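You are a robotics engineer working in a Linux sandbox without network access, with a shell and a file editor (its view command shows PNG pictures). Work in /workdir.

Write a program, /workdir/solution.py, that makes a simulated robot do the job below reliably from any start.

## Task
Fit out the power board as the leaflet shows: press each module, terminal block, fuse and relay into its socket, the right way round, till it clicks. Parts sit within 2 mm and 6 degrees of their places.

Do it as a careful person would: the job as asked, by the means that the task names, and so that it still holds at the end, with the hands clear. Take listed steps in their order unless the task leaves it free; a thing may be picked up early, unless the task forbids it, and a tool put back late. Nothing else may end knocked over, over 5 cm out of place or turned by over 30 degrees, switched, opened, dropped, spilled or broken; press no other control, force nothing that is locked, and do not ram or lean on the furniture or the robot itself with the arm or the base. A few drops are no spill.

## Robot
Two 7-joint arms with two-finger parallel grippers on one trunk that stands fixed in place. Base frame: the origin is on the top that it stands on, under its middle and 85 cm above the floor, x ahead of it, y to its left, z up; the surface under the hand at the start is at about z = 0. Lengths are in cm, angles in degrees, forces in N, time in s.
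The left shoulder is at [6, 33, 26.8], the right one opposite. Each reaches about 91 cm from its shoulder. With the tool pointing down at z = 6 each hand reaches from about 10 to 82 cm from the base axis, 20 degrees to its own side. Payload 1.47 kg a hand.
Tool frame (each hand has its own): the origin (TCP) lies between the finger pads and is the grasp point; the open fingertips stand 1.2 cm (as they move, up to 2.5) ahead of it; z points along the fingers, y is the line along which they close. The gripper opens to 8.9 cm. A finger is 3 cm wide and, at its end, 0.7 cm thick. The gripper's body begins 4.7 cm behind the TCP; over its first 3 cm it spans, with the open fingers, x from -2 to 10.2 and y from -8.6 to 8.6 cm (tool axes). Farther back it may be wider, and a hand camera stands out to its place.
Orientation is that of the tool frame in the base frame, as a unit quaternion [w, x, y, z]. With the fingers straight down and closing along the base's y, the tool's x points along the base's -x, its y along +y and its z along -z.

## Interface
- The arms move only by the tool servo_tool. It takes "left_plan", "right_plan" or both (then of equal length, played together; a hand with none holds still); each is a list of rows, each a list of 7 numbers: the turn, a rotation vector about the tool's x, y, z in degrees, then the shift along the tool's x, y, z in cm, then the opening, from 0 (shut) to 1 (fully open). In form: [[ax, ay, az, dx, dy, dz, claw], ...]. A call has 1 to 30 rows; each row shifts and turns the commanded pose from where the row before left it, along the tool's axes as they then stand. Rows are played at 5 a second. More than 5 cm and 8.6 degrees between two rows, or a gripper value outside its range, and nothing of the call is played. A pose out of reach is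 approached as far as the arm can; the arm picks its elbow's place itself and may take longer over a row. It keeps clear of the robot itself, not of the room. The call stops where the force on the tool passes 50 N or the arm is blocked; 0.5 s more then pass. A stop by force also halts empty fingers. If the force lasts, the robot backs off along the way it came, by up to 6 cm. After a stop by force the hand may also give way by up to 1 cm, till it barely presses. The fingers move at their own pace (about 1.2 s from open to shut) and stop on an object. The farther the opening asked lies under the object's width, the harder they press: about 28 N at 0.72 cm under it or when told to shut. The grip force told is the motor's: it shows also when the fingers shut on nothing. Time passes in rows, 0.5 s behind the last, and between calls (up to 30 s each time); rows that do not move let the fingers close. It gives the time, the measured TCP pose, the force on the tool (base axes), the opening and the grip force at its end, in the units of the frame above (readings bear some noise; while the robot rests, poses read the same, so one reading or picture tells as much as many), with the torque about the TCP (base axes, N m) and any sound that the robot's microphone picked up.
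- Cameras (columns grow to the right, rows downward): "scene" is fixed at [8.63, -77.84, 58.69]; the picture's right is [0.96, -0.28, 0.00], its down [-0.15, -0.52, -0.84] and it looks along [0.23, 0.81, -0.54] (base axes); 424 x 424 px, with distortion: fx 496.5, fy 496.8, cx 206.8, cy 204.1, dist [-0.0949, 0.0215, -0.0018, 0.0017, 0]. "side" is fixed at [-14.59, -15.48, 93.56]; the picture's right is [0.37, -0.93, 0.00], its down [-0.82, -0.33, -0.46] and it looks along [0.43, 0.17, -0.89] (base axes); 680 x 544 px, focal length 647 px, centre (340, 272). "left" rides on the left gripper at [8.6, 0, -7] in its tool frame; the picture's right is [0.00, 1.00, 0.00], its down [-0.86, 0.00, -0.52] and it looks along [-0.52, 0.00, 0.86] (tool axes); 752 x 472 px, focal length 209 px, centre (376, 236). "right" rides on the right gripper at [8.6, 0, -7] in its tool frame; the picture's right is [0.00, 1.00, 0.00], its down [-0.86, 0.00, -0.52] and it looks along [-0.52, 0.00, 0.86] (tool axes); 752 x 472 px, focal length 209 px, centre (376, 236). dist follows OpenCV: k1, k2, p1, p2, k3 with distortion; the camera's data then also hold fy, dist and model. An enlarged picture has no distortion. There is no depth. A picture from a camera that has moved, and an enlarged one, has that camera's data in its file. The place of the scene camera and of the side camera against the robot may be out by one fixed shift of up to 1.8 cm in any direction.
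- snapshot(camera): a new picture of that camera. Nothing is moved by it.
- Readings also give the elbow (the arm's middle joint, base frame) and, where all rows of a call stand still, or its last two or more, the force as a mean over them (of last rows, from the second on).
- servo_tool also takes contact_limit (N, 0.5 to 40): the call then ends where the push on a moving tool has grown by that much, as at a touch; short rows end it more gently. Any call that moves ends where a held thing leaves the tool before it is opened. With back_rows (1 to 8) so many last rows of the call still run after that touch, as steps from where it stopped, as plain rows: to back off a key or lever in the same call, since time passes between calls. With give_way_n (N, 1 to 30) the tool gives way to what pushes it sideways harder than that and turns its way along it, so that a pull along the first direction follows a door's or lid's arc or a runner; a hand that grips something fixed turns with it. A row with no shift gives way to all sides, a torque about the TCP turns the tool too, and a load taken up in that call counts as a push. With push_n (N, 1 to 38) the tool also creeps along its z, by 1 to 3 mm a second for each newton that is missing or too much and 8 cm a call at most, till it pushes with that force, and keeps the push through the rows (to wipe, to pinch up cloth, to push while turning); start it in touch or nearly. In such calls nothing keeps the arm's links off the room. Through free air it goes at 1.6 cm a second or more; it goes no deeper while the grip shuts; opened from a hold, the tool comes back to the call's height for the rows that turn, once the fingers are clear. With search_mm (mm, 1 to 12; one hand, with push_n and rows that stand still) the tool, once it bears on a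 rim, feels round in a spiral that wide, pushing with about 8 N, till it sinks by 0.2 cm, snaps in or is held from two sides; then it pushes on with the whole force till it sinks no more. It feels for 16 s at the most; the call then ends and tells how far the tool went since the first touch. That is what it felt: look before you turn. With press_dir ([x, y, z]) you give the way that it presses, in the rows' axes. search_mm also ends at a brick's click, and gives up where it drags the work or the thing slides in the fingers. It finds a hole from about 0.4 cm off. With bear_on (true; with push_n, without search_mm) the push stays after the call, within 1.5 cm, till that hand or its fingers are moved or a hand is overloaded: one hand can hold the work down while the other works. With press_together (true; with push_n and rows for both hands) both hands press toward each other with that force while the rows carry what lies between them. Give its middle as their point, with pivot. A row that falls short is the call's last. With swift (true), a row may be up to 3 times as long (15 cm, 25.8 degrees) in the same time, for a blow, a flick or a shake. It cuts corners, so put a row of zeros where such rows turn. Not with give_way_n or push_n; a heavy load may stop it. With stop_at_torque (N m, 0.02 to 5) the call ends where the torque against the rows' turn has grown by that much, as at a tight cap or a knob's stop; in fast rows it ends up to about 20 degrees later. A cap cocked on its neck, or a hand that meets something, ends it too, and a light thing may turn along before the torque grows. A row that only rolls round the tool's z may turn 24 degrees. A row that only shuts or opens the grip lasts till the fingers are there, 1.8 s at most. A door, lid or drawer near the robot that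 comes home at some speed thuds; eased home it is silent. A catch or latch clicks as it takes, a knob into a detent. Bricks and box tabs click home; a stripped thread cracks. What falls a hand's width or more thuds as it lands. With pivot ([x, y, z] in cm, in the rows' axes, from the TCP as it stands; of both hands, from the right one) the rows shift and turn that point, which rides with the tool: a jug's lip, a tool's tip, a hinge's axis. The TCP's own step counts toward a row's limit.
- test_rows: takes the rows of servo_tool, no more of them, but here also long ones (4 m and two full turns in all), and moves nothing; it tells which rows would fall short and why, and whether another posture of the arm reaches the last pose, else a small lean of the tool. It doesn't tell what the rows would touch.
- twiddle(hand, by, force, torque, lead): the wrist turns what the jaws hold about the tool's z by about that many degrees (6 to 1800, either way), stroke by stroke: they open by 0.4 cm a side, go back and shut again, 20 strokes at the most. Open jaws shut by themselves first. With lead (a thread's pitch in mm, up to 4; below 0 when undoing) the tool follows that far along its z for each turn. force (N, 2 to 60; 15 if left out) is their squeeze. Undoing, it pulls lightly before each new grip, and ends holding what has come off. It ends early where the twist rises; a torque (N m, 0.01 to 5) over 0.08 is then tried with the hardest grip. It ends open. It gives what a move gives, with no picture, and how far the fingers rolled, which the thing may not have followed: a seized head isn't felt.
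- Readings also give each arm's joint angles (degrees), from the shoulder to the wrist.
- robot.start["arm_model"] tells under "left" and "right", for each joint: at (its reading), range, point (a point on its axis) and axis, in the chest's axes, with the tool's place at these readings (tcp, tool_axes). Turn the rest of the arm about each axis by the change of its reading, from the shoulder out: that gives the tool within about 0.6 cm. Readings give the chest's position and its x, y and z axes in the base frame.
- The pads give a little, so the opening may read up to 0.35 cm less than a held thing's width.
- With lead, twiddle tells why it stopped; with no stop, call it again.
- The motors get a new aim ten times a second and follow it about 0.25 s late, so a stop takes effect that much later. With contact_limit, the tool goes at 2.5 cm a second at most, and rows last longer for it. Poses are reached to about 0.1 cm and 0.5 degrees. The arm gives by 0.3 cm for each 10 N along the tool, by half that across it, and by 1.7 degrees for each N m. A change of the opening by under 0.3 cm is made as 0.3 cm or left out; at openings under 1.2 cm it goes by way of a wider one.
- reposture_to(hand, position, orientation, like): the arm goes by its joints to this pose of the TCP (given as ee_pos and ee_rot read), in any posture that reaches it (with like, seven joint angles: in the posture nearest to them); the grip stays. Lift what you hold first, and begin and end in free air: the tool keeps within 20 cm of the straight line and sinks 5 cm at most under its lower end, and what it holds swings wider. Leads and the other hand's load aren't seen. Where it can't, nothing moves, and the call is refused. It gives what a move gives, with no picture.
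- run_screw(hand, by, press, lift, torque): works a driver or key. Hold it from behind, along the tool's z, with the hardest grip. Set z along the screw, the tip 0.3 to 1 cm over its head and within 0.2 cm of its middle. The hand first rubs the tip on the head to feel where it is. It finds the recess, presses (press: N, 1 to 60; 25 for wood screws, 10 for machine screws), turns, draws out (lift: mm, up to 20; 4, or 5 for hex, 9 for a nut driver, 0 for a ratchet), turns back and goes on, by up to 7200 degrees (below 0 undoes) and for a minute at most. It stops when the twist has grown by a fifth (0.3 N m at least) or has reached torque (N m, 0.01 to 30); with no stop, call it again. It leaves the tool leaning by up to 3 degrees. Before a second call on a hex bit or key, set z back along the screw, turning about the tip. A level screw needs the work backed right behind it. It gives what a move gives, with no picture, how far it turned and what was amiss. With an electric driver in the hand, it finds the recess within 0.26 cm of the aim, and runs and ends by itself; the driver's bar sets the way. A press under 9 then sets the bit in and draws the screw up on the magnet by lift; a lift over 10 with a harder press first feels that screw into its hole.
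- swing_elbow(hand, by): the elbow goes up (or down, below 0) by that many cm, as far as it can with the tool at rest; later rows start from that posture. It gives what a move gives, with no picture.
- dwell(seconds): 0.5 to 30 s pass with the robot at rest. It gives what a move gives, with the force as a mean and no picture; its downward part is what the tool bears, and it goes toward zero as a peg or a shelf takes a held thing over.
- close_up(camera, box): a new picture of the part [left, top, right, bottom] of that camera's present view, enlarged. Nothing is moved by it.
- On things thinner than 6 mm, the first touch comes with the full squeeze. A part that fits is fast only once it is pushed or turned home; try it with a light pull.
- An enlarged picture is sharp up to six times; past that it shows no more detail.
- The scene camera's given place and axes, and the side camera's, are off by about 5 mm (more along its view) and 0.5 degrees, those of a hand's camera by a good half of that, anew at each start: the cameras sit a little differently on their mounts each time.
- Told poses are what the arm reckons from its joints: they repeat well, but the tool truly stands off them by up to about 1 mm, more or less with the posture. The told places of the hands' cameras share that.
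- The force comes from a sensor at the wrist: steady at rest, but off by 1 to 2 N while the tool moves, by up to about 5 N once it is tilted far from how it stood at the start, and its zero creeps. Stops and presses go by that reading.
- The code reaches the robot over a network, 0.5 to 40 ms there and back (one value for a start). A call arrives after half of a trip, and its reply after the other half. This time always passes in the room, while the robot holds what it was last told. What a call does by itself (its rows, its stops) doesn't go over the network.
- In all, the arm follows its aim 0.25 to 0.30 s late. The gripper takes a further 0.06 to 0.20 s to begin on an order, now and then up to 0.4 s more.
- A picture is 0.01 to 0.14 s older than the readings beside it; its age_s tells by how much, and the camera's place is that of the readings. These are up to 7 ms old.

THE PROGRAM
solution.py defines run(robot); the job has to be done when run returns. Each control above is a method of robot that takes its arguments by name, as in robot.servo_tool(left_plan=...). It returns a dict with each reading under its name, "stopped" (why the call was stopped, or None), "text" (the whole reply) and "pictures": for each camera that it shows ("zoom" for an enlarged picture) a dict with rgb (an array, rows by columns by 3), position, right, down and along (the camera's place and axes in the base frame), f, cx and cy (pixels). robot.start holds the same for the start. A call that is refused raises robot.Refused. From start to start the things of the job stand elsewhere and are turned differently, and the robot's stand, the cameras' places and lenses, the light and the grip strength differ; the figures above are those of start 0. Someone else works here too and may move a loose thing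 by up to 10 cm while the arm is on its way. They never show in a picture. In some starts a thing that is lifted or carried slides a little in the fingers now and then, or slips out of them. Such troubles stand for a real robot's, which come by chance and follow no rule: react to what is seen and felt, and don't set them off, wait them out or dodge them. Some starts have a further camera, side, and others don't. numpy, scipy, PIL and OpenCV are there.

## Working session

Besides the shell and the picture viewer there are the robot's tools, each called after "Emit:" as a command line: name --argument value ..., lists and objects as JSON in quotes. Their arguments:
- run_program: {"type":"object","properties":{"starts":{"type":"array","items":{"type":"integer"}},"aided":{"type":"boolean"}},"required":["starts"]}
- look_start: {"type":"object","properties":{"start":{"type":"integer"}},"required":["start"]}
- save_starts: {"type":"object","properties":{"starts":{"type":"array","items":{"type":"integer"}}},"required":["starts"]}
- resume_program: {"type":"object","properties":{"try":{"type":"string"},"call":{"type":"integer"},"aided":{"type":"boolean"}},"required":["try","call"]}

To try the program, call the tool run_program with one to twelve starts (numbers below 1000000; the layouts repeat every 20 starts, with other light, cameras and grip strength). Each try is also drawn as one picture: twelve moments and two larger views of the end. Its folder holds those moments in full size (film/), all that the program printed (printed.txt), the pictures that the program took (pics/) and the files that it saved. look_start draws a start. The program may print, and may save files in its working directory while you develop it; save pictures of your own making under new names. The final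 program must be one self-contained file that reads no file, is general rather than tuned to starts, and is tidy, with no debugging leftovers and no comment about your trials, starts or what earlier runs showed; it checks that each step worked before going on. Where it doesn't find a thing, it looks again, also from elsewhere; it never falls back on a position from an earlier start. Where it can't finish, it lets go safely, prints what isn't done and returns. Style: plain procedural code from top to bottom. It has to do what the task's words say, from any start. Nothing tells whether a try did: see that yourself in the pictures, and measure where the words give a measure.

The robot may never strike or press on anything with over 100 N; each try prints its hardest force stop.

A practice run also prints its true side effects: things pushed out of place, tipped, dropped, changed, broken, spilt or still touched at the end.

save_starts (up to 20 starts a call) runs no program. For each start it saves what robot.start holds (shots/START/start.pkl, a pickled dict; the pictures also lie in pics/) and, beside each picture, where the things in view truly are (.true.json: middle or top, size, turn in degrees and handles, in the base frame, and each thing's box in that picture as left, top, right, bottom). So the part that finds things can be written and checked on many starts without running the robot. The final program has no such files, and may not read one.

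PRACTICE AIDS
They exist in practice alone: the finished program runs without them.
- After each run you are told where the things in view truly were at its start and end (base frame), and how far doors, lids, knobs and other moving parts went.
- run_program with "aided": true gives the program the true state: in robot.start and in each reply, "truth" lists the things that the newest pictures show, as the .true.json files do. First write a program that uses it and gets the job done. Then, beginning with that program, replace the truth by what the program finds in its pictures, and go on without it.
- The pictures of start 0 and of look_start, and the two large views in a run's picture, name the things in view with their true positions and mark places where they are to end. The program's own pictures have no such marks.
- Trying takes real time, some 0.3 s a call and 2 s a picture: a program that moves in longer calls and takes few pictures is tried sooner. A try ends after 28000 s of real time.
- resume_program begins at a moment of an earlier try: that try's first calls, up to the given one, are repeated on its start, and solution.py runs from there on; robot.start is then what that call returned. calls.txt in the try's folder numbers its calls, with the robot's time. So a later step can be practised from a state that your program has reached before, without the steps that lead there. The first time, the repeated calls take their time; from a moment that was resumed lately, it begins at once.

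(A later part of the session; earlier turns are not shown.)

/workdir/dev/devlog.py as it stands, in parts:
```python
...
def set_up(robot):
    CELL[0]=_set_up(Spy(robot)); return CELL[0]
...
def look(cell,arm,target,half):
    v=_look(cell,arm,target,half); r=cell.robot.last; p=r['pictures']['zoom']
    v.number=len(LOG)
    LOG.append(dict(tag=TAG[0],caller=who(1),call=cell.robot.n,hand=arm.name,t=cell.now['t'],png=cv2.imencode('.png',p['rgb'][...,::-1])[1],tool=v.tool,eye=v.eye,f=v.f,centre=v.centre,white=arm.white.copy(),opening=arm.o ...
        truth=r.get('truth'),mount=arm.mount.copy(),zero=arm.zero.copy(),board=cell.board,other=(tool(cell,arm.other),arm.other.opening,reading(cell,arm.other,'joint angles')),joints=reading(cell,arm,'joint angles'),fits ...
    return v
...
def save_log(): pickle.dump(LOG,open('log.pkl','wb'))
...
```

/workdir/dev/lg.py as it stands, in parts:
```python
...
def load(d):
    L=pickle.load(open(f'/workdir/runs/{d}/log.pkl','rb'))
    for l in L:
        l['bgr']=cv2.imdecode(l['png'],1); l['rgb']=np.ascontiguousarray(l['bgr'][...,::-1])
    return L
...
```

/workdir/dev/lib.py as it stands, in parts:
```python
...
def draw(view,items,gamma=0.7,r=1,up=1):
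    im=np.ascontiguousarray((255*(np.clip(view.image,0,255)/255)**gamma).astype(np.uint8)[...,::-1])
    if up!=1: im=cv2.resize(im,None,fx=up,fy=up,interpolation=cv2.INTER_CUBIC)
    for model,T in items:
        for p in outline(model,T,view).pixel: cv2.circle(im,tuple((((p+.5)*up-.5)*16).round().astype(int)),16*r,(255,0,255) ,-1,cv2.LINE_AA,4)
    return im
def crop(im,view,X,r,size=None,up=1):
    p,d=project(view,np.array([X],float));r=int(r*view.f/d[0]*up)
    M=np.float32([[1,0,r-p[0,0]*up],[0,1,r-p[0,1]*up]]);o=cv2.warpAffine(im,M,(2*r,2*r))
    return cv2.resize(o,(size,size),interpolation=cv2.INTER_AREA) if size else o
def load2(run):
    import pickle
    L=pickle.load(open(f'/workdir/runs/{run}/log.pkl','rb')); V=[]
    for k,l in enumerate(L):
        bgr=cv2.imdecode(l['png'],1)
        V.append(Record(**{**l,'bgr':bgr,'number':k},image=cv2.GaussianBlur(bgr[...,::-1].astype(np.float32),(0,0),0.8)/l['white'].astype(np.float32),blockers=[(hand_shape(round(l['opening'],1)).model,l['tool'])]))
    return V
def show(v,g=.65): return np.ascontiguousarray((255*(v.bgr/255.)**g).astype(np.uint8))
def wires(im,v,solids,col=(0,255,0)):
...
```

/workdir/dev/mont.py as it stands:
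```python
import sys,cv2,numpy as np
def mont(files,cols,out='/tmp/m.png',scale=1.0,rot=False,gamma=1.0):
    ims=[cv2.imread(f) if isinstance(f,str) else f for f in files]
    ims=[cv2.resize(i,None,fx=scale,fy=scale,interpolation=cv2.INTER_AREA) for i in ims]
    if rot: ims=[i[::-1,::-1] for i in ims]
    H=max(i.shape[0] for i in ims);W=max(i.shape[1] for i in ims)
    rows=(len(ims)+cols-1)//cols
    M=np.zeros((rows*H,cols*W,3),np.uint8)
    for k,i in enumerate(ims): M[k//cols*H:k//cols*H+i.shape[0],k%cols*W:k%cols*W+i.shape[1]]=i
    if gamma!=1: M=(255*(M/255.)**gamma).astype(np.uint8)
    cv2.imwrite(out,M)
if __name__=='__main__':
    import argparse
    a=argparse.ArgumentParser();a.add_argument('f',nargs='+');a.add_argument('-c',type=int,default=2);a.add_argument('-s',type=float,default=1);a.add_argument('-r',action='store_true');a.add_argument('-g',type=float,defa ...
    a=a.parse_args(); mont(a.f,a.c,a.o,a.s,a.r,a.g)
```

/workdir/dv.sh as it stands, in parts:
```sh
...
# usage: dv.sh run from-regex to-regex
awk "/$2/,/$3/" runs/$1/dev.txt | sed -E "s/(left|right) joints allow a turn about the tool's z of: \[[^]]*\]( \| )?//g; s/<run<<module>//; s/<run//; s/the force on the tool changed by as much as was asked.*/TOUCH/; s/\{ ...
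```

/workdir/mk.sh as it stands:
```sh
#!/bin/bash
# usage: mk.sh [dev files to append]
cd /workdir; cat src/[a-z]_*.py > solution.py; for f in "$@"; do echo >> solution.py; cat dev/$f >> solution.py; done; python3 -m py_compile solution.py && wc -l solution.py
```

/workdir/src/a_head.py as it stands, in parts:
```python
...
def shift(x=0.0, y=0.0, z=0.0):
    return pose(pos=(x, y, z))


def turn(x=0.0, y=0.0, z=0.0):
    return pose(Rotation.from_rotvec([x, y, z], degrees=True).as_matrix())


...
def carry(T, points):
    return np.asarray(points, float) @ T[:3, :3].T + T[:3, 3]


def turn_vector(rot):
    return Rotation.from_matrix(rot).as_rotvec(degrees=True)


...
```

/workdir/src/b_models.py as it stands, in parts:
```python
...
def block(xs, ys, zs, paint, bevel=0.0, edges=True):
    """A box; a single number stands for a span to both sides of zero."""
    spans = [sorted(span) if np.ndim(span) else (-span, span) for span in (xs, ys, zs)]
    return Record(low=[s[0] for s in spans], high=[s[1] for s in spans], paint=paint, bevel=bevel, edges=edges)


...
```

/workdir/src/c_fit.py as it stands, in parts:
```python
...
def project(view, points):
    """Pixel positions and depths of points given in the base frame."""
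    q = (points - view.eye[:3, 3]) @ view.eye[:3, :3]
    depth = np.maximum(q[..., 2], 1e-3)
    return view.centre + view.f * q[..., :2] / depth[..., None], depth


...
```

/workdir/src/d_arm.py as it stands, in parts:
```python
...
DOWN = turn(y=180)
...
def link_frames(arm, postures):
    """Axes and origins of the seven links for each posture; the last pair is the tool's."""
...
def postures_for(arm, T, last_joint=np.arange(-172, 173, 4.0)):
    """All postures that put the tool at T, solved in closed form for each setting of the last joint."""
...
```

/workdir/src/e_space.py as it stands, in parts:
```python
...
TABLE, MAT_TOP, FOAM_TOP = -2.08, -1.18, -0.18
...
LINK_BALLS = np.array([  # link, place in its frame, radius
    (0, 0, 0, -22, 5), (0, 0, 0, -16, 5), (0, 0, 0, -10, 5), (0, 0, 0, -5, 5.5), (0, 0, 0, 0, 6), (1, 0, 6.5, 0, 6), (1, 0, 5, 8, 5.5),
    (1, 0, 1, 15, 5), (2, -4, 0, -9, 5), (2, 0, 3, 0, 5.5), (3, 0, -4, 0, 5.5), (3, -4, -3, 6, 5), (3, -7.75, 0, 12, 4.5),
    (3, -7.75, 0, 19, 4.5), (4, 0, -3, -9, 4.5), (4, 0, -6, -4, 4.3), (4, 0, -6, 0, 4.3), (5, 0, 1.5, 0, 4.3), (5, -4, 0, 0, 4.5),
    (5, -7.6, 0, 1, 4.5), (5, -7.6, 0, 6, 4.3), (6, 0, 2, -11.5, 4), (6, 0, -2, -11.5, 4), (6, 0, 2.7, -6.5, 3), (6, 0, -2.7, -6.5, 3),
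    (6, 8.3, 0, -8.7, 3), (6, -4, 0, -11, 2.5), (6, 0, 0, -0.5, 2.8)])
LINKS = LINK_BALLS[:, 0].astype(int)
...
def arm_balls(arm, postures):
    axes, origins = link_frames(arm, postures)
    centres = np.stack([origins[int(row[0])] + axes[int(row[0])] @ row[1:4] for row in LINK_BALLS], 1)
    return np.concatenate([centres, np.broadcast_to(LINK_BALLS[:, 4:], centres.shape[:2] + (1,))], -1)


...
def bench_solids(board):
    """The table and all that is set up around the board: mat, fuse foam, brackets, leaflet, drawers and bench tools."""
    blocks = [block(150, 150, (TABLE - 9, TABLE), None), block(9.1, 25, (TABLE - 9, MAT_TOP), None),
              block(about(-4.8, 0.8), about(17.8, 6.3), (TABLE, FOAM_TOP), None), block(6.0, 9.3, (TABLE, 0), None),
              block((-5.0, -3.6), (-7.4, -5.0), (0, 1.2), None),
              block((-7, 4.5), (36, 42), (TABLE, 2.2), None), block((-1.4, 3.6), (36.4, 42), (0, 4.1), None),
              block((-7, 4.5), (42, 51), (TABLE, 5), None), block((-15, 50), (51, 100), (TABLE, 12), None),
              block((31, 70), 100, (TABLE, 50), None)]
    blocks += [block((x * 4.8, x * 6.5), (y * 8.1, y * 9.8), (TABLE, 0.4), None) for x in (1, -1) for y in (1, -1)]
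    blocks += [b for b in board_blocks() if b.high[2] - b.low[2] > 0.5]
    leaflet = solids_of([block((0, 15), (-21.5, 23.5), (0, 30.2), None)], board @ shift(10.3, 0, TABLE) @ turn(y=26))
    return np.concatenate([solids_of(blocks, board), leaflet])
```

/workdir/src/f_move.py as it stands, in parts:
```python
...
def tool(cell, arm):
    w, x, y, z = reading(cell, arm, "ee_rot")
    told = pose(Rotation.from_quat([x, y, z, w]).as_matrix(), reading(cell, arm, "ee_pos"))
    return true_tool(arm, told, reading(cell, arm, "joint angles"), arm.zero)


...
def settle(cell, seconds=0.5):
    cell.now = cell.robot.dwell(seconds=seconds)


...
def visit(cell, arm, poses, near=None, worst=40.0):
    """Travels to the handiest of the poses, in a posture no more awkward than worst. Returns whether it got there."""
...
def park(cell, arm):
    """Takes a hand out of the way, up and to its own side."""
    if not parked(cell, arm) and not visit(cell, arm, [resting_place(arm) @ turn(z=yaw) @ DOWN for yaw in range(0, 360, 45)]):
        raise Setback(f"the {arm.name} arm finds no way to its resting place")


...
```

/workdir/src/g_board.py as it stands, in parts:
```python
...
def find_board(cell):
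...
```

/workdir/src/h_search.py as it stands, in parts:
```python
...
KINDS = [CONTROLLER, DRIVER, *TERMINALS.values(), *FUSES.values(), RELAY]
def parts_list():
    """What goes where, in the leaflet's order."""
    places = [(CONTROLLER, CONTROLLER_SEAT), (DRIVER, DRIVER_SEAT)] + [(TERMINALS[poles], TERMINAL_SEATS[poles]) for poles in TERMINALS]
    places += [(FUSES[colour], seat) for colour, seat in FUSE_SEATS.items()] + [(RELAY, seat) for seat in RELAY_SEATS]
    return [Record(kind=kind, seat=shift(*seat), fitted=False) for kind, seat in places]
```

View /tmp/m.png

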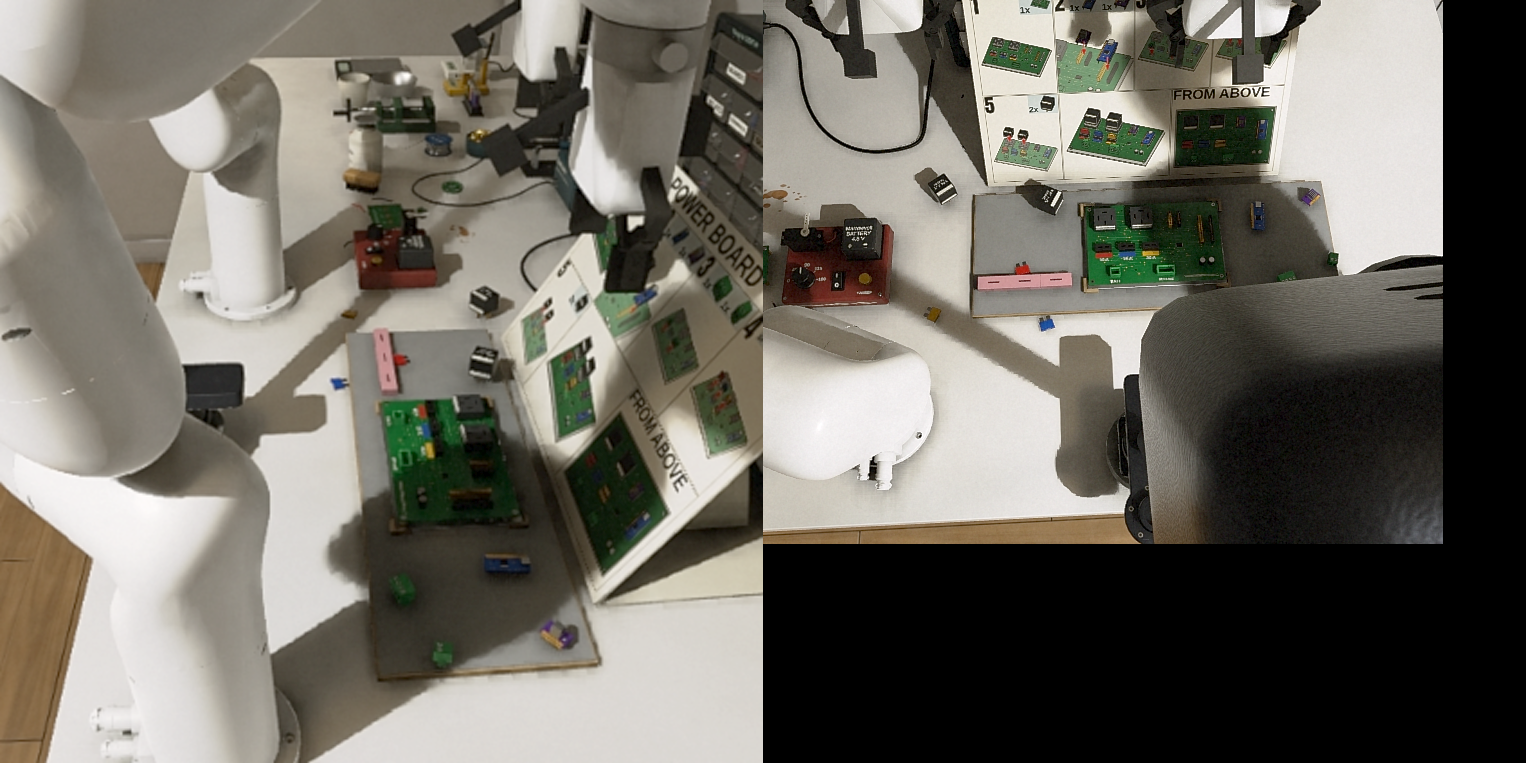

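```bash
cd /workdir && cat > dev/x4.py <<'E'
def run(robot):
    try:
        cell=set_up(robot); cell.parts=parts_list(); find_board(cell)
        for arm in cell.arms:
            park(cell,arm.other)
            for pos,yaw,pitch in (((30,20,40),25,95),((28,30,40),60,95),((22,5,45),35,110)):
                T=shift(pos[0],pos[1]*arm.side,pos[2])@turn(z=yaw*arm.side)@turn(y=-pitch)@DOWN
                if visit(cell,arm,[T@turn(z=180)@turn(y=30)]) or visit(cell,arm,[T@turn(y=30)]):
                    settle(cell); look(cell,arm,carry(tool(cell,arm)@arm.mount,(0,0,10)),100)
        for arm in cell.arms: park(cell,arm)
    finally: save_log()
E
./mk.sh devlog.py x4.py
```

```text
1661 solution.py
```

Emit:
run_program --starts '[8]' --aided true

```text
start 8: the program ran to its end; ended at 61 s after 47 calls; force stops 0; side effects: none; picture: runs/012_start8/film.png
truly, at the start (base frame, cm): plug-in relay middle [37.3, 26.2, 1.8], turned -55.0 degrees; plug-in relay middle [34.3, 11.1, 2.7], turned -27.0 degrees; red blade fuse middle [25.2, 15.2, 1.1], turned -76.0 degrees; blue blade fuse middle [17.5, 12.1, 0.2], turned -74.0 degrees; yellow blade fuse middle [19.5, 27.5, 0.2], turned 154.0 degrees; small terminal block middle [24.0, -27.0, 1.9], turned -103.0 degrees; large terminal block middle [21.4, -20.3, 1.9], turned -72.0 degrees; driver module middle [33.8, -25.7, 1.9], turned 41.0 degrees; controller module middle [31.2, -17.8, 1.6], turned -96.0 degrees; power board leaflet middle [48.0, -1.0, 13.3], turned -90.0 degrees; fifth-lowest-row far-left drawer middle [66.9, 20.8, 26.2], slid to 0.0 (shut 0.0, open 11.8); relays drawer middle [66.9, 20.8, 30.7], slid to 0.0 (shut 0.0, open 11.8); fourth-lowest-row far-left drawer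 middle [66.9, 20.8, 21.7], slid to 0.0 (shut 0.0, open 11.8); battery holder middle [64.6, 19.5, 15.4], turned -88.0 degrees; boards drawer middle [66.8, 17.9, 35.0], slid to 0.0 (shut 0.0, open 11.8); battery pack middle [29.1, 36.2, 4.6], turned -90.0 degrees
truly, at the end (base frame, cm): plug-in relay middle [37.3, 26.2, 1.8], turned -55.0 degrees; plug-in relay middle [34.3, 11.1, 2.7], turned -27.0 degrees; red blade fuse middle [25.2, 15.2, 1.1], turned -76.0 degrees; blue blade fuse middle [17.5, 12.1, 0.2], turned -74.0 degrees; yellow blade fuse middle [19.5, 27.5, 0.2], turned 154.0 degrees; small terminal block middle [24.0, -27.0, 1.9], turned -103.0 degrees; large terminal block middle [21.4, -20.3, 1.9], turned -72.0 degrees; driver module middle [33.8, -25.7, 1.9], turned 41.0 degrees; controller module middle [31.2, -17.8, 1.6], turned -96.0 degrees; servo horn middle [29.9, 42.8, 7.1], turned to -0.0 degrees (shut -92.0, open 92.0); alcohol dispenser dish middle [25.0, 75.0, 10.0], slid to -0.0 (shut 0.0, open 0.7); practice board middle [27.0, 54.0, 0.8], turned -86.0 degrees; servo angle dial middle [24.1, 43.8, 3.9], turned to -0.0 degrees (shut -90.0, open 90.0); three-way terminal block middle [32.8, 56.5, 0.7], turned -62.0 degrees; jumper wire middle [27.0, 62.9, 0.2], turned -15.0 degrees; jumper wire middle [22.9, 60.1, 0.2], turned -55.0 degrees
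truly, parts that move: fifth-lowest-row far-left drawer slides from 0 (shut) to 118 (open) mm: 0 at the start, 0 to 0 on the way, 0 at the end; relays drawer slides from 0 (shut) to 118 (open) mm: 0 at the start, 0 to 0 on the way, 0 at the end; fourth-lowest-row far-left drawer slides from 0 (shut) to 118 (open) mm: 0 at the start, 0 to 0 on the way, 0 at the end; boards drawer slides from 0 (shut) to 118 (open) mm: 0 at the start, 0 to 0 on the way, 0 at the end; terminals drawer slides from 0 (shut) to 118 (open) mm: 0 at the start, 0 to 0 on the way, 0 at the end; fifth-lowest-row second-from-left drawer slides from 0 (shut) to 118 (open) mm: 0 at the start, 0 to 0 on the way, 0 at the end; servo horn turns from -92 (shut) to 92 (open) degrees: -0 at the start, -0 to -0 on the way, -0 at the end; fifth-lowest-row sixth-from-left drawer slides from 0 (shut) to 118 (open) mm: 0 at the start, 0 to 0 on the way, 0 at the end
```

```bash
cd /workdir/dev && python3 - <<'E'
from lib import *
from mont import mont
V=load2('012_start8'); ims=[]
for v in V[1:]:
    im=show(v); wires(im,v,bench_solids(v.board)[[5,6,7,8,9,-1]]); ims.append(im)
    p=project(v,np.array([[51.6,59.3,36.7]]))[0][0]; cv2.circle(im,tuple(np.clip(p,-999,9999).astype(int)),5,(255,0,255),2); print(v.hand,v.eye[:3,3],v.eye[:3,2])
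mont(ims,2)
E
```

```text
right [ 20.326 -15.49   43.118] [ 0.905 -0.421  0.068]
right [ 22.766 -20.76   43.138] [ 0.501 -0.863  0.066]
right [15.226 -0.14  37.738] [ 0.763 -0.537  0.36 ]
left [21.031 15.86  35.203] [0.901 0.421 0.108]
left [22.731 20.68  43.053] [0.498 0.865 0.069]
```

View /tmp/m.png

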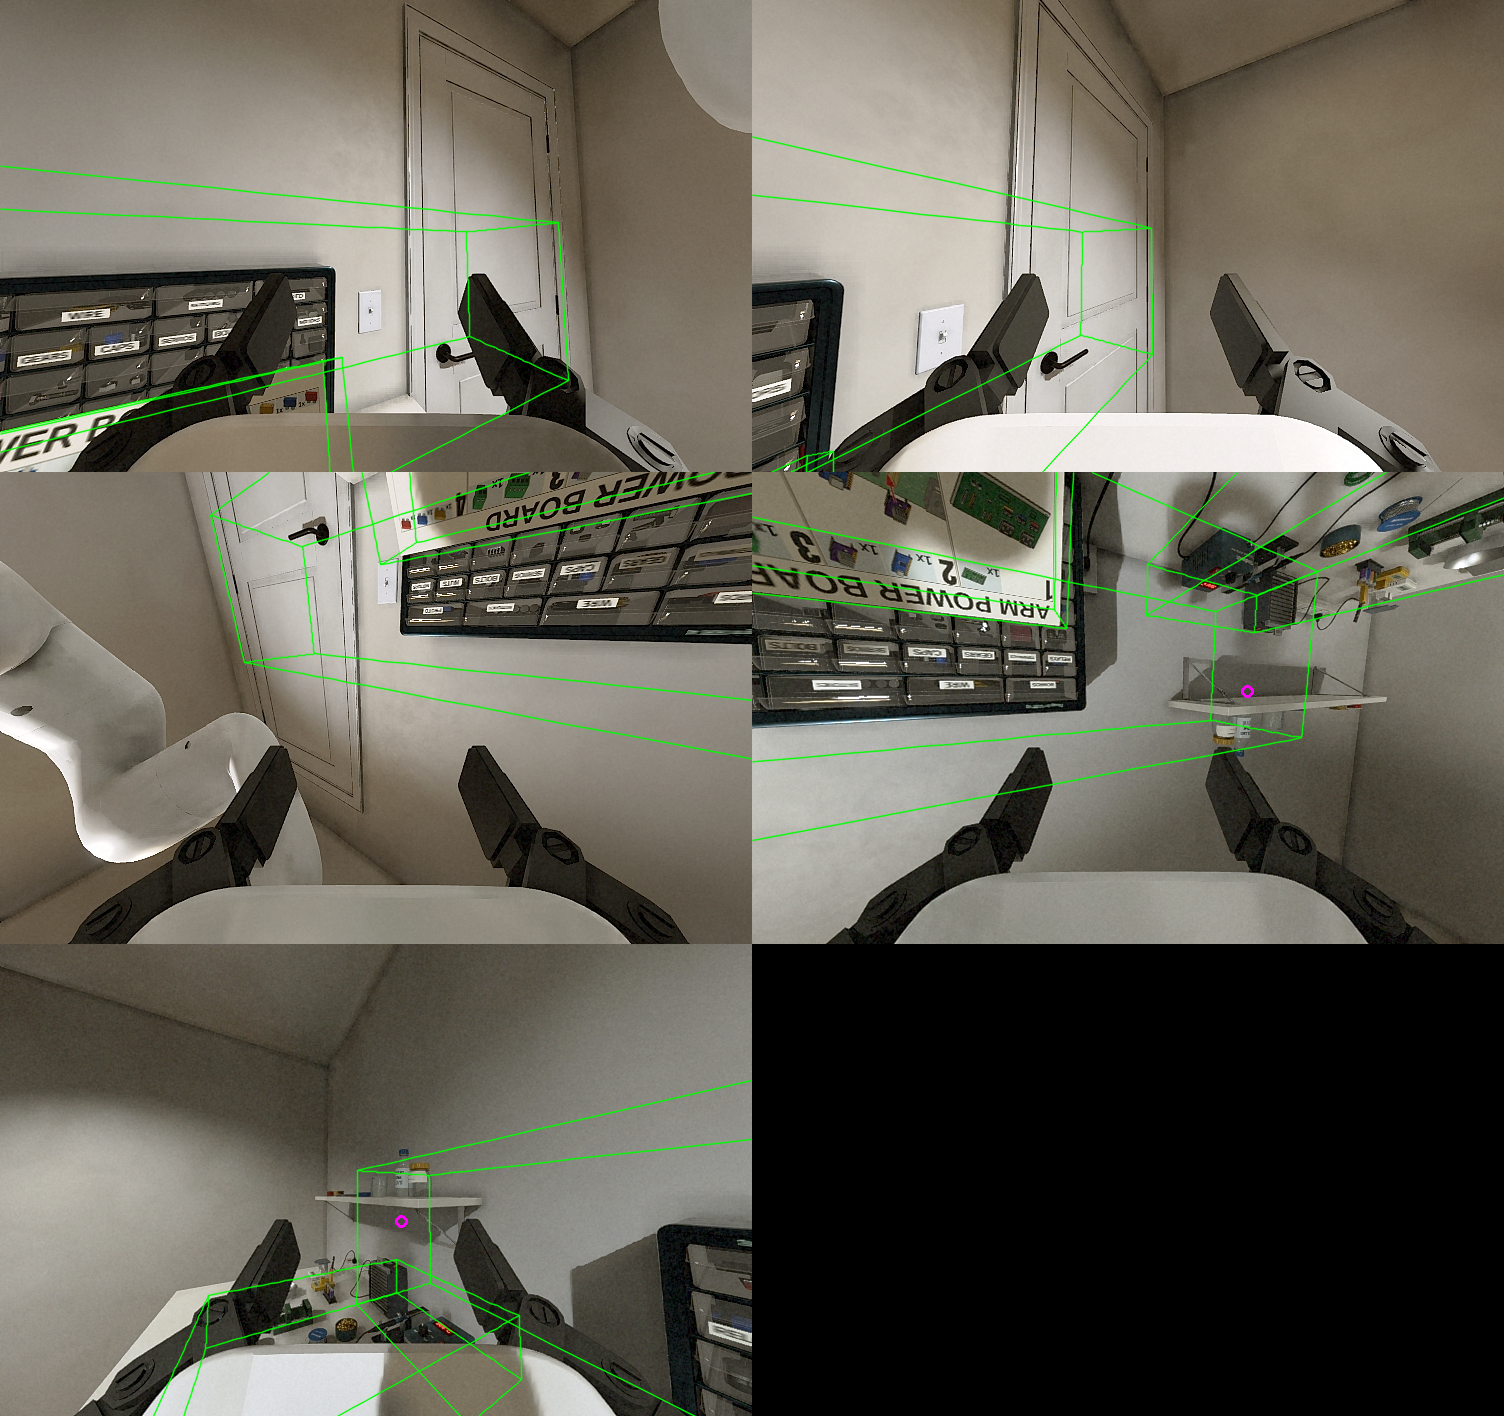

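```bash
cd /workdir && python3 - <<'E'
p='src/e_space.py'; s=open(p).read()
s=s.replace("block((31, 70), 100, (TABLE, 50), None)]","block((29, 70), 150, (TABLE, 120), None), block((19, 70), (35, 150), (TABLE, 120), None)]")
s=s.replace("brackets, leaflet, drawers and bench tools.","brackets, leaflet, bench tools, drawers and shelf.")
open(p,'w').write(s)
E
cd dev; python3 - <<'E'
from lib import *
from mont import mont
import pickle
V=load2('011_start8')
cell=set_up(Record(start=pickle.load(open('/workdir/shots/8/start.pkl','rb'))))
R,L=cell.arms
v=V[87]; print(v.hand,v.joints,v.other[2])
ql=v.other[2]
def gap(q,ql):
    A=arm_balls(R,q)[0];B=arm_balls(L,ql)[0]
    D=np.linalg.norm(A[:,None,:3]-B[None,:,:3],axis=-1)-A[:,None,3]-B[None,:,3]; i,j=np.unravel_index(D.argmin(),D.shape); return D.min(),LINK_BALLS[i],LINK_BALLS[j]
print(gap(v.joints,ql))
T=v.tool@shift(z=-4.6); P=postures_for(R,T,np.arange(-172,173,1.)); q=P[abs(P-v.joints).sum(1).argmin()]; print(q,gap(q,ql))
for q in ([50.8,45,36.8,82,-28.2,62.2,-152],[70.2,39.2,9.1,83.1,-6.3,58,-164]):
    print([round(gap(x,ql)[0],1) for x in np.linspace(v.joints,q,8)])
print(link_frames(L,ql)[1][2],link_frames(L,np.array([20,-43,-42,126,-27,90,0]))[1][2])
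KN={k.name:k for k in KINDS}; ims=[]
for k in (20,31,47,52,53,60,25,26,81,97,107,76):
    v=V[k]; n,T,_=v.fits[-1]; ims.append(crop(draw(v,[(KN[n].model,T)],0.55),v,carry(T,KN[n].middle),2.2,370))
mont(ims,4)
E
```

```text
right [ 30.7  28.1  51.5 114.7 -28.7  50.7 -52.3] [-47.6 -28.5   4.7 127.2   2.4  81.3 -43.5]
(np.float64(3.7956920712313824), array([ 6. ,  8.3,  0. , -8.7,  3. ]), array([ 0. ,  0. ,  0. , -5. ,  5.5]))
[ 29.726  22.221  52.82  112.68  -21.613  55.416 -57.   ] (np.float64(3.4071989531966818), array([ 6. ,  8.3,  0. , -8.7,  3. ]), array([0., 0., 0., 0., 6.]))
[np.float64(3.8), np.float64(3.6), np.float64(3.7), np.float64(4.2), np.float64(4.5), np.float64(4.0), np.float64(3.6), np.float64(3.4)]
[np.float64(3.8), np.float64(4.0), np.float64(4.4), np.float64(5.0), np.float64(5.7), np.float64(5.0), np.float64(4.3), np.float64(3.4)]
[[-0.009 25.801 55.066]] [[-8.895 42.18  50.909]]
```

View /tmp/m.png

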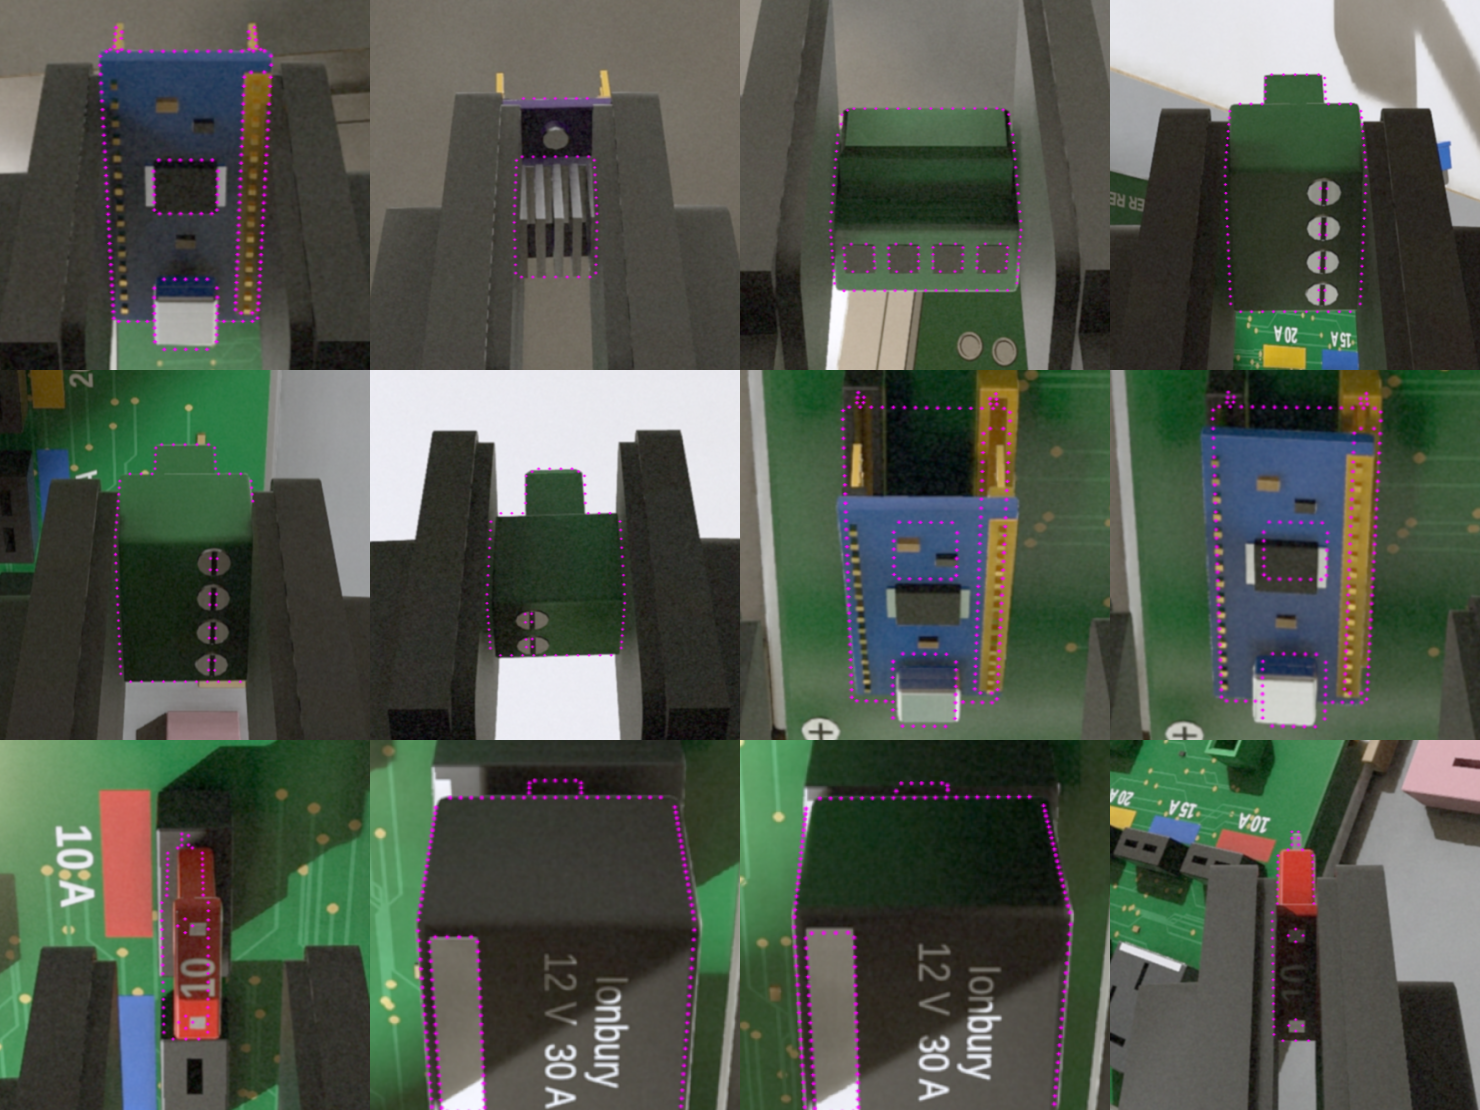

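```bash
cd /workdir/dev; python3 - <<'E'
from lib import *
import pickle
V=load2('011_start8')
cell=set_up(Record(start=pickle.load(open('/workdir/shots/8/start.pkl','rb'))))
R,L=cell.arms
def gap(q,ql,n=6):
    A=arm_balls(R,q)[0];B=arm_balls(L,ql)[0]
    D=np.linalg.norm(A[:,None,:3]-B[None,:,:3],axis=-1)-A[:,None,3]-B[None,:,3]
    return [(round(float(D[i,j]),1),int(i),int(LINKS[i]),int(j),int(LINKS[j])) for i,j in zip(*np.unravel_index(np.argsort(D.ravel())[:n],D.shape))]
v=V[87]; ql=v.other[2]
for z in (0,4.6):
    T=v.tool@shift(z=-z); P=postures_for(R,T,np.arange(-172,173,1.)); q=P[abs(P-v.joints).sum(1).argmin()]; print(q,gap(q,ql,10))
for v in V:
    q,ql=(v.joints,v.other[2]) if v.hand=='right' else (v.other[2],v.joints)
    g=gap(q,ql,3)
    if g[0][0]<7: print(v.number,v.caller,g)
E
grep -h "meet the other\|meet the" ../runs/*/dev.txt ../runs/*/printed.txt | cut -c1-420 | head
```

```text
[ 30.038  28.466  52.186 114.654 -29.228  50.804 -52.   ] [(3.8, 25, 6, 3, 0), (4.0, 25, 6, 2, 0), (5.4, 25, 6, 4, 0), (6.2, 25, 6, 1, 0), (8.6, 21, 6, 3, 0), (8.7, 20, 5, 4, 0), (8.9, 21, 6, 4, 0), (9.6, 19, 5, 4, 0), (9.7, 21, 6, 2, 0), (9.9, 23, 6, 2, 0)]
[ 29.726  22.221  52.82  112.68  -21.613  55.416 -57.   ] [(3.4, 25, 6, 4, 0), (3.5, 25, 6, 3, 0), (5.5, 25, 6, 2, 0), (8.1, 21, 6, 4, 0), (9.1, 21, 6, 3, 0), (9.2, 25, 6, 5, 1), (9.2, 25, 6, 1, 0), (9.4, 23, 6, 3, 0), (9.6, 20, 5, 4, 0), (9.8, 23, 6, 4, 0)]
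13 board_sightings<calibrate<run [(6.0, 5, 1, 20, 5), (6.0, 5, 1, 21, 6), (6.5, 5, 1, 26, 6)]
38 inspect<find<run [(2.7, 5, 1, 25, 6), (4.9, 5, 1, 20, 5), (5.1, 3, 0, 25, 6)]
40 close_in<pick_up<run [(5.8, 5, 1, 16, 4), (8.4, 5, 1, 15, 4), (8.6, 5, 1, 20, 5)]
45 close_in<pick_up<run [(5.2, 3, 0, 25, 6), (5.7, 2, 0, 25, 6), (6.4, 4, 0, 25, 6)]
46 close_in<pick_up<run [(5.7, 5, 1, 16, 4), (5.8, 2, 0, 25, 6), (5.9, 1, 0, 25, 6)]
47 check_hold<pick_up<run [(5.1, 3, 0, 25, 6), (6.0, 4, 0, 25, 6), (6.1, 2, 0, 25, 6)]
49 hand_over<run<<module> [(6.4, 27, 6, 27, 6), (9.1, 27, 6, 23, 6), (9.1, 27, 6, 24, 6)]
50 close_in<hand_over<run [(6.4, 27, 6, 27, 6), (9.1, 27, 6, 23, 6), (9.1, 27, 6, 24, 6)]
51 close_in<hand_over<run [(1.1, 27, 6, 27, 6), (5.1, 27, 6, 23, 6), (5.2, 27, 6, 24, 6)]
52 check_hold<hand_over<run [(5.0, 27, 6, 27, 6), (7.2, 23, 6, 27, 6), (10.6, 24, 6, 27, 6)]
58 close_in<pick_up<run [(3.2, 6, 1, 16, 4), (4.4, 5, 1, 22, 6), (4.5, 5, 1, 26, 6)]
59 close_in<pick_up<run [(2.6, 6, 1, 16, 4), (4.3, 6, 1, 15, 4), (5.1, 5, 1, 20, 5)]
60 check_hold<pick_up<run [(3.4, 6, 1, 16, 4), (4.1, 5, 1, 22, 6), (4.1, 5, 1, 26, 6)]
71 check_hold<pick_up<run [(6.3, 17, 5, 10, 3), (6.5, 18, 5, 10, 3), (7.7, 19, 5, 10, 3)]
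73 hand_over<run<<module> [(5.2, 25, 6, 27, 6), (5.9, 25, 6, 24, 6), (6.3, 27, 6, 27, 6)]
74 close_in<hand_over<run [(5.2, 25, 6, 27, 6), (5.9, 25, 6, 24, 6), (6.3, 27, 6, 27, 6)]
75 close_in<hand_over<run [(1.2, 27, 6, 27, 6), (2.6, 25, 6, 24, 6), (5.0, 25, 6, 22, 6)]
76 check_hold<hand_over<run [(5.1, 27, 6, 27, 6), (6.8, 27, 6, 24, 6), (8.9, 25, 6, 24, 6)]
87 inspect<find<run [(3.8, 25, 6, 3, 0), (4.0, 25, 6, 2, 0), (5.4, 25, 6, 4, 0)]
#404 t612.5 run<<module><_run_code r  [16.91 17.58 14.58] F [-0.1 -0.2 -0.7] w 3.09 g 0.1 right hand out of reach, approached as far as the arm can: row 2 (row 2: the arm would meet the other arm; short by 3.4 cm and 0.0 degrees) | right joints allow a turn about the tool's z of: [0.0, -110.0] | stops so far: 1, the hardest at 50 N 
```

```bash
cd /workdir && cat > dev/x5.py <<'E'
def run(robot):
    try:
        cell=set_up(robot); cell.parts=parts_list(); find_board(cell); rng=np.random.default_rng(1)
        for arm,yaw in zip(cell.arms,(90,0)):
            park(cell,arm.other)
            C=shift(28,-3,14)@turn(z=yaw)@DOWN
            visit(cell,arm,[C])
            def err(tag):
                T=tool(cell,arm); print(tag,((T[:3,3]-C[:3,3])*10).round(2),turn_vector(T[:3,:3]@C[:3,:3].T).round(2),file=OUT)
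            def go(d,n=1,**o):
                nonlocal C
                r=[0,0,0,*map(float,C[:3,:3].T@np.array(d)/n),1]; cell.now=cell.robot.servo_tool(**{arm.name+'_plan':[r]*n},**o); C=shift(*d)@C; err(f'{np.array(d).round(3)} {n} {o}')
            err('rep'); settle(cell); err(' dwell')
            go((0,0,-3),2,contact_limit=8); settle(cell); err(' dwell'); go((0,0,-.5),1,contact_limit=8); go((0,0,-.5),1); go((0,0,-.3),3,contact_limit=3); settle(cell,2); err(' dwell')
            for k in range(3): go((.03,0,0))
            for k in range(4): go((-.03,0,0))
            for k in range(3): go((0,.03,0))
            for k in range(4): go((0,-.03,0))
            for k in range(4): go((0,0,-.1))
            go((0,0,2)); go((0,0,-1)); go((0,0,-1)); go((0,0,2)); go((0,0,-1)); go((0,0,-1))
        for arm in cell.arms: park(cell,arm)
    finally: save_log()
OUT=open('out.txt','w',buffering=1)
E
./mk.sh devlog.py x5.py
```

```text
1673 solution.py
```

Emit:
run_program --starts '[8]' --aided true

```text
start 8: the program ran to its end; ended at 82 s after 75 calls; force stops 0; side effects: none; picture: runs/013_start8/film.png
truly, at the start (base frame, cm): plug-in relay middle [37.3, 26.2, 1.8], turned -55.0 degrees; plug-in relay middle [34.3, 11.1, 2.7], turned -27.0 degrees; red blade fuse middle [25.2, 15.2, 1.1], turned -76.0 degrees; blue blade fuse middle [17.5, 12.1, 0.2], turned -74.0 degrees; yellow blade fuse middle [19.5, 27.5, 0.2], turned 154.0 degrees; small terminal block middle [24.0, -27.0, 1.9], turned -103.0 degrees; large terminal block middle [21.4, -20.3, 1.9], turned -72.0 degrees; driver module middle [33.8, -25.7, 1.9], turned 41.0 degrees; controller module middle [31.2, -17.8, 1.6], turned -96.0 degrees; power board leaflet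 middle [48.0, -1.0, 13.3], turned -90.0 degrees; fifth-lowest-row far-left drawer middle [66.9, 20.8, 26.2], slid to 0.0 (shut 0.0, open 11.8); relays drawer middle [66.9, 20.8, 30.7], slid to 0.0 (shut 0.0, open 11.8); fourth-lowest-row far-left drawer middle [66.9, 20.8, 21.7], slid to 0.0 (shut 0.0, open 11.8); battery holder middle [64.6, 19.5, 15.4], turned -88.0 degrees; boards drawer middle [66.8, 17.9, 35.0], slid to 0.0 (shut 0.0, open 11.8); battery pack middle [29.1, 36.2, 4.6], turned -90.0 degrees
truly, at the end (base frame, cm): plug-in relay middle [37.3, 26.2, 1.8], turned -55.0 degrees; plug-in relay middle [34.3, 11.1, 2.7], turned -27.0 degrees; red blade fuse middle [25.2, 15.2, 1.1], turned -76.0 degrees; blue blade fuse middle [17.5, 12.1, 0.2], turned -74.0 degrees; yellow blade fuse middle [19.5, 27.5, 0.2], turned 154.0 degrees; small terminal block middle [24.0, -27.0, 1.9], turned -103.0 degrees; large terminal block middle [21.4, -20.3, 1.9], turned -72.0 degrees; driver module middle [33.8, -25.7, 1.9], turned 41.0 degrees; controller module middle [31.2, -17.8, 1.6], turned -96.0 degrees; servo horn middle [29.9, 42.8, 7.1], turned to -0.0 degrees (shut -92.0, open 92.0); servo angle dial middle [24.1, 43.8, 3.9], turned to -0.0 degrees (shut -90.0, open 90.0); practice board middle [27.0, 54.0, 0.8], turned -86.0 degrees; three-way terminal block middle [32.8, 56.5, 0.7], turned -62.0 degrees; jumper wire middle [27.0, 62.9, 0.2], turned -15.0 degrees; jumper wire middle [22.9, 60.1, 0.2], turned -55.0 degrees; battery pack middle [29.1, 36.2, 4.6], turned -90.0 degrees
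truly, parts that move: fifth-lowest-row far-left drawer slides from 0 (shut) to 118 (open) mm: 0 at the start, 0 to 0 on the way, 0 at the end; relays drawer slides from 0 (shut) to 118 (open) mm: 0 at the start, 0 to 0 on the way, 0 at the end; fourth-lowest-row far-left drawer slides from 0 (shut) to 118 (open) mm: 0 at the start, 0 to 0 on the way, 0 at the end; boards drawer slides from 0 (shut) to 118 (open) mm: 0 at the start, 0 to 0 on the way, 0 at the end; terminals drawer slides from 0 (shut) to 118 (open) mm: 0 at the start, 0 to 0 on the way, 0 at the end; fifth-lowest-row second-from-left drawer slides from 0 (shut) to 118 (open) mm: 0 at the start, 0 to 0 on the way, 0 at the end; servo horn turns from -92 (shut) to 92 (open) degrees: -0 at the start, -0 to -0 on the way, -0 at the end; fifth-lowest-row sixth-from-left drawer slides from 0 (shut) to 118 (open) mm: 0 at the start, 0 to 0 on the way, 0 at the end
```

```bash
cd /workdir && cat runs/013_start8/out.txt | tr -s ' ' | sed "s/'contact_limit'/cl/"
```

```text
rep [ 1.1 -0.1 0.1] [-0. 0.16 -0.16]
 dwell [ 1.2 -0. 0.1] [-0. 0.16 -0.16]
[ 0 0 -3] 2 {cl: 8} [ 0.8 -0.4 0.1] [-0. 0.16 -0.16]
 dwell [ 0.8 -0.3 0.5] [-0. 0.16 -0.16]
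[ 0. 0. -0.5] 1 {cl: 8} [ 1.2 -0.3 -0.1] [-0.08 0.24 -0.16]
[ 0. 0. -0.5] 1 {} [-0.3 -0.4 0.2] [-0. 0.16 -0.16]
[ 0. 0. -0.3] 3 {cl: 3} [-0.5 -0.2 -0.5] [-0. 0.16 -0.16]
 dwell [-0.4 -0.1 -0.3] [-0. 0.16 -0.16]
[0.03 0. 0. ] 1 {} [-0.7 -0.1 -0.3] [-0. 0.16 -0.16]
[0.03 0. 0. ] 1 {} [ 0.1 -0.7 -0.3] [-0. 0.16 -0.16]
[0.03 0. 0. ] 1 {} [-0.3 -0.6 -0.3] [-0. 0.16 -0.16]
[-0.03 0. 0. ] 1 {} [ 0. -0.6 -0.3] [-0. 0.16 -0.16]
[-0.03 0. 0. ] 1 {} [ 0.3 -0.6 -0.3] [-0. 0.16 -0.16]
[-0.03 0. 0. ] 1 {} [-0.5 -0.1 -0.1] [-0. 0.16 -0.16]
[-0.03 0. 0. ] 1 {} [-0.1 -0.1 -0.1] [-0. 0.16 -0.16]
[0. 0.03 0. ] 1 {} [-0.1 -0.4 -0.2] [-0. 0.16 -0.16]
[0. 0.03 0. ] 1 {} [ 0.1 0.4 -0.2] [-0. 0.16 -0.16]
[0. 0.03 0. ] 1 {} [ 0.2 0. -0.2] [-0. 0.16 -0.16]
[ 0. -0.03 0. ] 1 {} [ 0.2 0.3 -0.2] [-0. 0.16 -0.16]
[ 0. -0.03 0. ] 1 {} [ 0.1 0.6 -0.2] [-0. 0.16 -0.16]
[ 0. -0.03 0. ] 1 {} [ 0.2 -0.4 -0.6] [-0. 0.16 -0.16]
[ 0. -0.03 0. ] 1 {} [ 0.2 -0.1 -0.7] [-0. 0.16 -0.16]
[ 0. 0. -0.1] 1 {} [-0. 0.2 -0.4] [-0. 0.16 -0.16]
[ 0. 0. -0.1] 1 {} [-0.1 0.1 0.6] [-0. 0.16 -0.16]
[ 0. 0. -0.1] 1 {} [-0.1 0.1 0.5] [-0. 0.16 -0.16]
[ 0. 0. -0.1] 1 {} [-0. -0.1 0.4] [-0. 0.16 -0.16]
[0 0 2] 1 {} [-0.3 -0.3 -0.1] [-0. 0.16 -0.16]
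[ 0 0 -1] 1 {} [-0.1 -0.4 0.2] [-0. 0.16 -0.16]
[ 0 0 -1] 1 {} [-0.1 0.1 0.4] [-0. 0.16 -0.16]
[0 0 2] 1 {} [-0.4 -0.7 0.2] [-0. 0.16 -0.16]
[ 0 0 -1] 1 {} [0. 0.1 0.8] [-0. 0.16 -0.16]
[ 0 0 -1] 1 {} [0.1 0.1 0.1] [-0. 0.16 -0.16]
rep [ 0.4 0.8 -0.5] [ 0.11 0.23 -0.23]
 dwell [ 0.5 0.9 -0.4] [-0.11 0.11 -0.23]
[ 0 0 -3] 2 {cl: 8} [0.5 0. 0. ] [-0.11 0.11 -0.23]
 dwell [0.6 0. 0. ] [-0.11 0.11 -0.23]
[ 0. 0. -0.5] 1 {cl: 8} [-0.1 -0.7 0.2] [-0.11 0.11 -0.23]
[ 0. 0. -0.5] 1 {} [0. 0.2 0.1] [-0.11 0.23 -0.11]
[ 0. 0. -0.3] 3 {cl: 3} [0.1 0.1 0.6] [-0.11 0.11 -0.11]
 dwell [0.1 0.2 0.6] [-0.11 0.11 -0.23]
[0.03 0. 0. ] 1 {} [-0.2 0.2 0.6] [-0.11 0.11 -0.23]
[0.03 0. 0. ] 1 {} [-0.5 0.2 0.6] [-0.11 0.11 -0.23]
[0.03 0. 0. ] 1 {} [ 0.2 -0.1 0.5] [-0.11 0.11 -0.11]
[-0.03 0. 0. ] 1 {} [ 0.4 -0.1 0.6] [-0.11 0.11 -0.23]
[-0.03 0. 0. ] 1 {} [-0.3 0.1 0.7] [-0.11 0.11 -0.23]
[-0.03 0. 0. ] 1 {} [0. 0.2 0.7] [-0.11 0.11 -0.23]
[-0.03 0. 0. ] 1 {} [0.3 0.2 0.6] [-0.11 0.11 -0.23]
[0. 0.03 0. ] 1 {} [ 0.3 -0.1 0.6] [-0.11 0.11 -0.23]
[0. 0.03 0. ] 1 {} [ 0.3 -0.4 0.7] [-0.11 0.11 -0.23]
[0. 0.03 0. ] 1 {} [0.5 0.2 0.6] [-0.11 0.11 -0.23]
[ 0. -0.03 0. ] 1 {} [0.4 0.4 0.6] [-0.11 0.11 -0.23]
[ 0. -0.03 0. ] 1 {} [ 0.2 -0.5 0.3] [-0.11 0.11 -0.23]
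[ 0. -0.03 0. ] 1 {} [ 0.2 -0.1 0.3] [-0.11 0.11 -0.23]
[ 0. -0.03 0. ] 1 {} [0.2 0.1 0.3] [-0.11 0.11 -0.23]
[ 0. 0. -0.1] 1 {} [0.3 0.3 0. ] [-0.11 0.11 -0.23]
[ 0. 0. -0.1] 1 {} [0.4 0.2 0.3] [-0.11 0.11 -0.23]
[ 0. 0. -0.1] 1 {} [ 0. -0.7 -0.1] [-0.11 0.11 -0.23]
[ 0. 0. -0.1] 1 {} [ 0.2 0.3 -0.1] [-0.11 0.23 -0.23]
[0 0 2] 1 {} [-0.6 0.2 0.5] [-0.23 0.11 -0.23]
[ 0 0 -1] 1 {} [ 0.2 -0.3 0.2] [-0.11 0.11 -0.23]
[ 0 0 -1] 1 {} [ 0.3 0.1 -0.1] [-0.11 0.23 -0.11]
[0 0 2] 1 {} [ 0.4 0.6 -0.1] [-0.23 0.11 -0.23]
[ 0 0 -1] 1 {} [ 0.4 -0.3 0.3] [-0.11 0.11 -0.23]
[ 0 0 -1] 1 {} [-0.3 0.4 -0. ] [-0.11 0.23 -0.11]
```

```bash
cd /workdir
cd dev; python3 - <<'E'
from lib import *
from mont import mont
V=load2('011_start8')
KN={k.name:k for k in KINDS}; ims=[]
for k in (32,33):
    v=V[k]; n,T,T0=v.fits[-1]
    for X in (T0,T): ims.append(crop(draw(v,[(KN[n].model,X)],0.5),v,carry(T0,KN[n].middle),1.6,380))
for k in (34,35,36,24):
    v=V[k]; ims.append(cv2.resize(show(v,.55)[:,140:612],(380,380)))
mont(ims,4)
E
```

```text
(no output)
```

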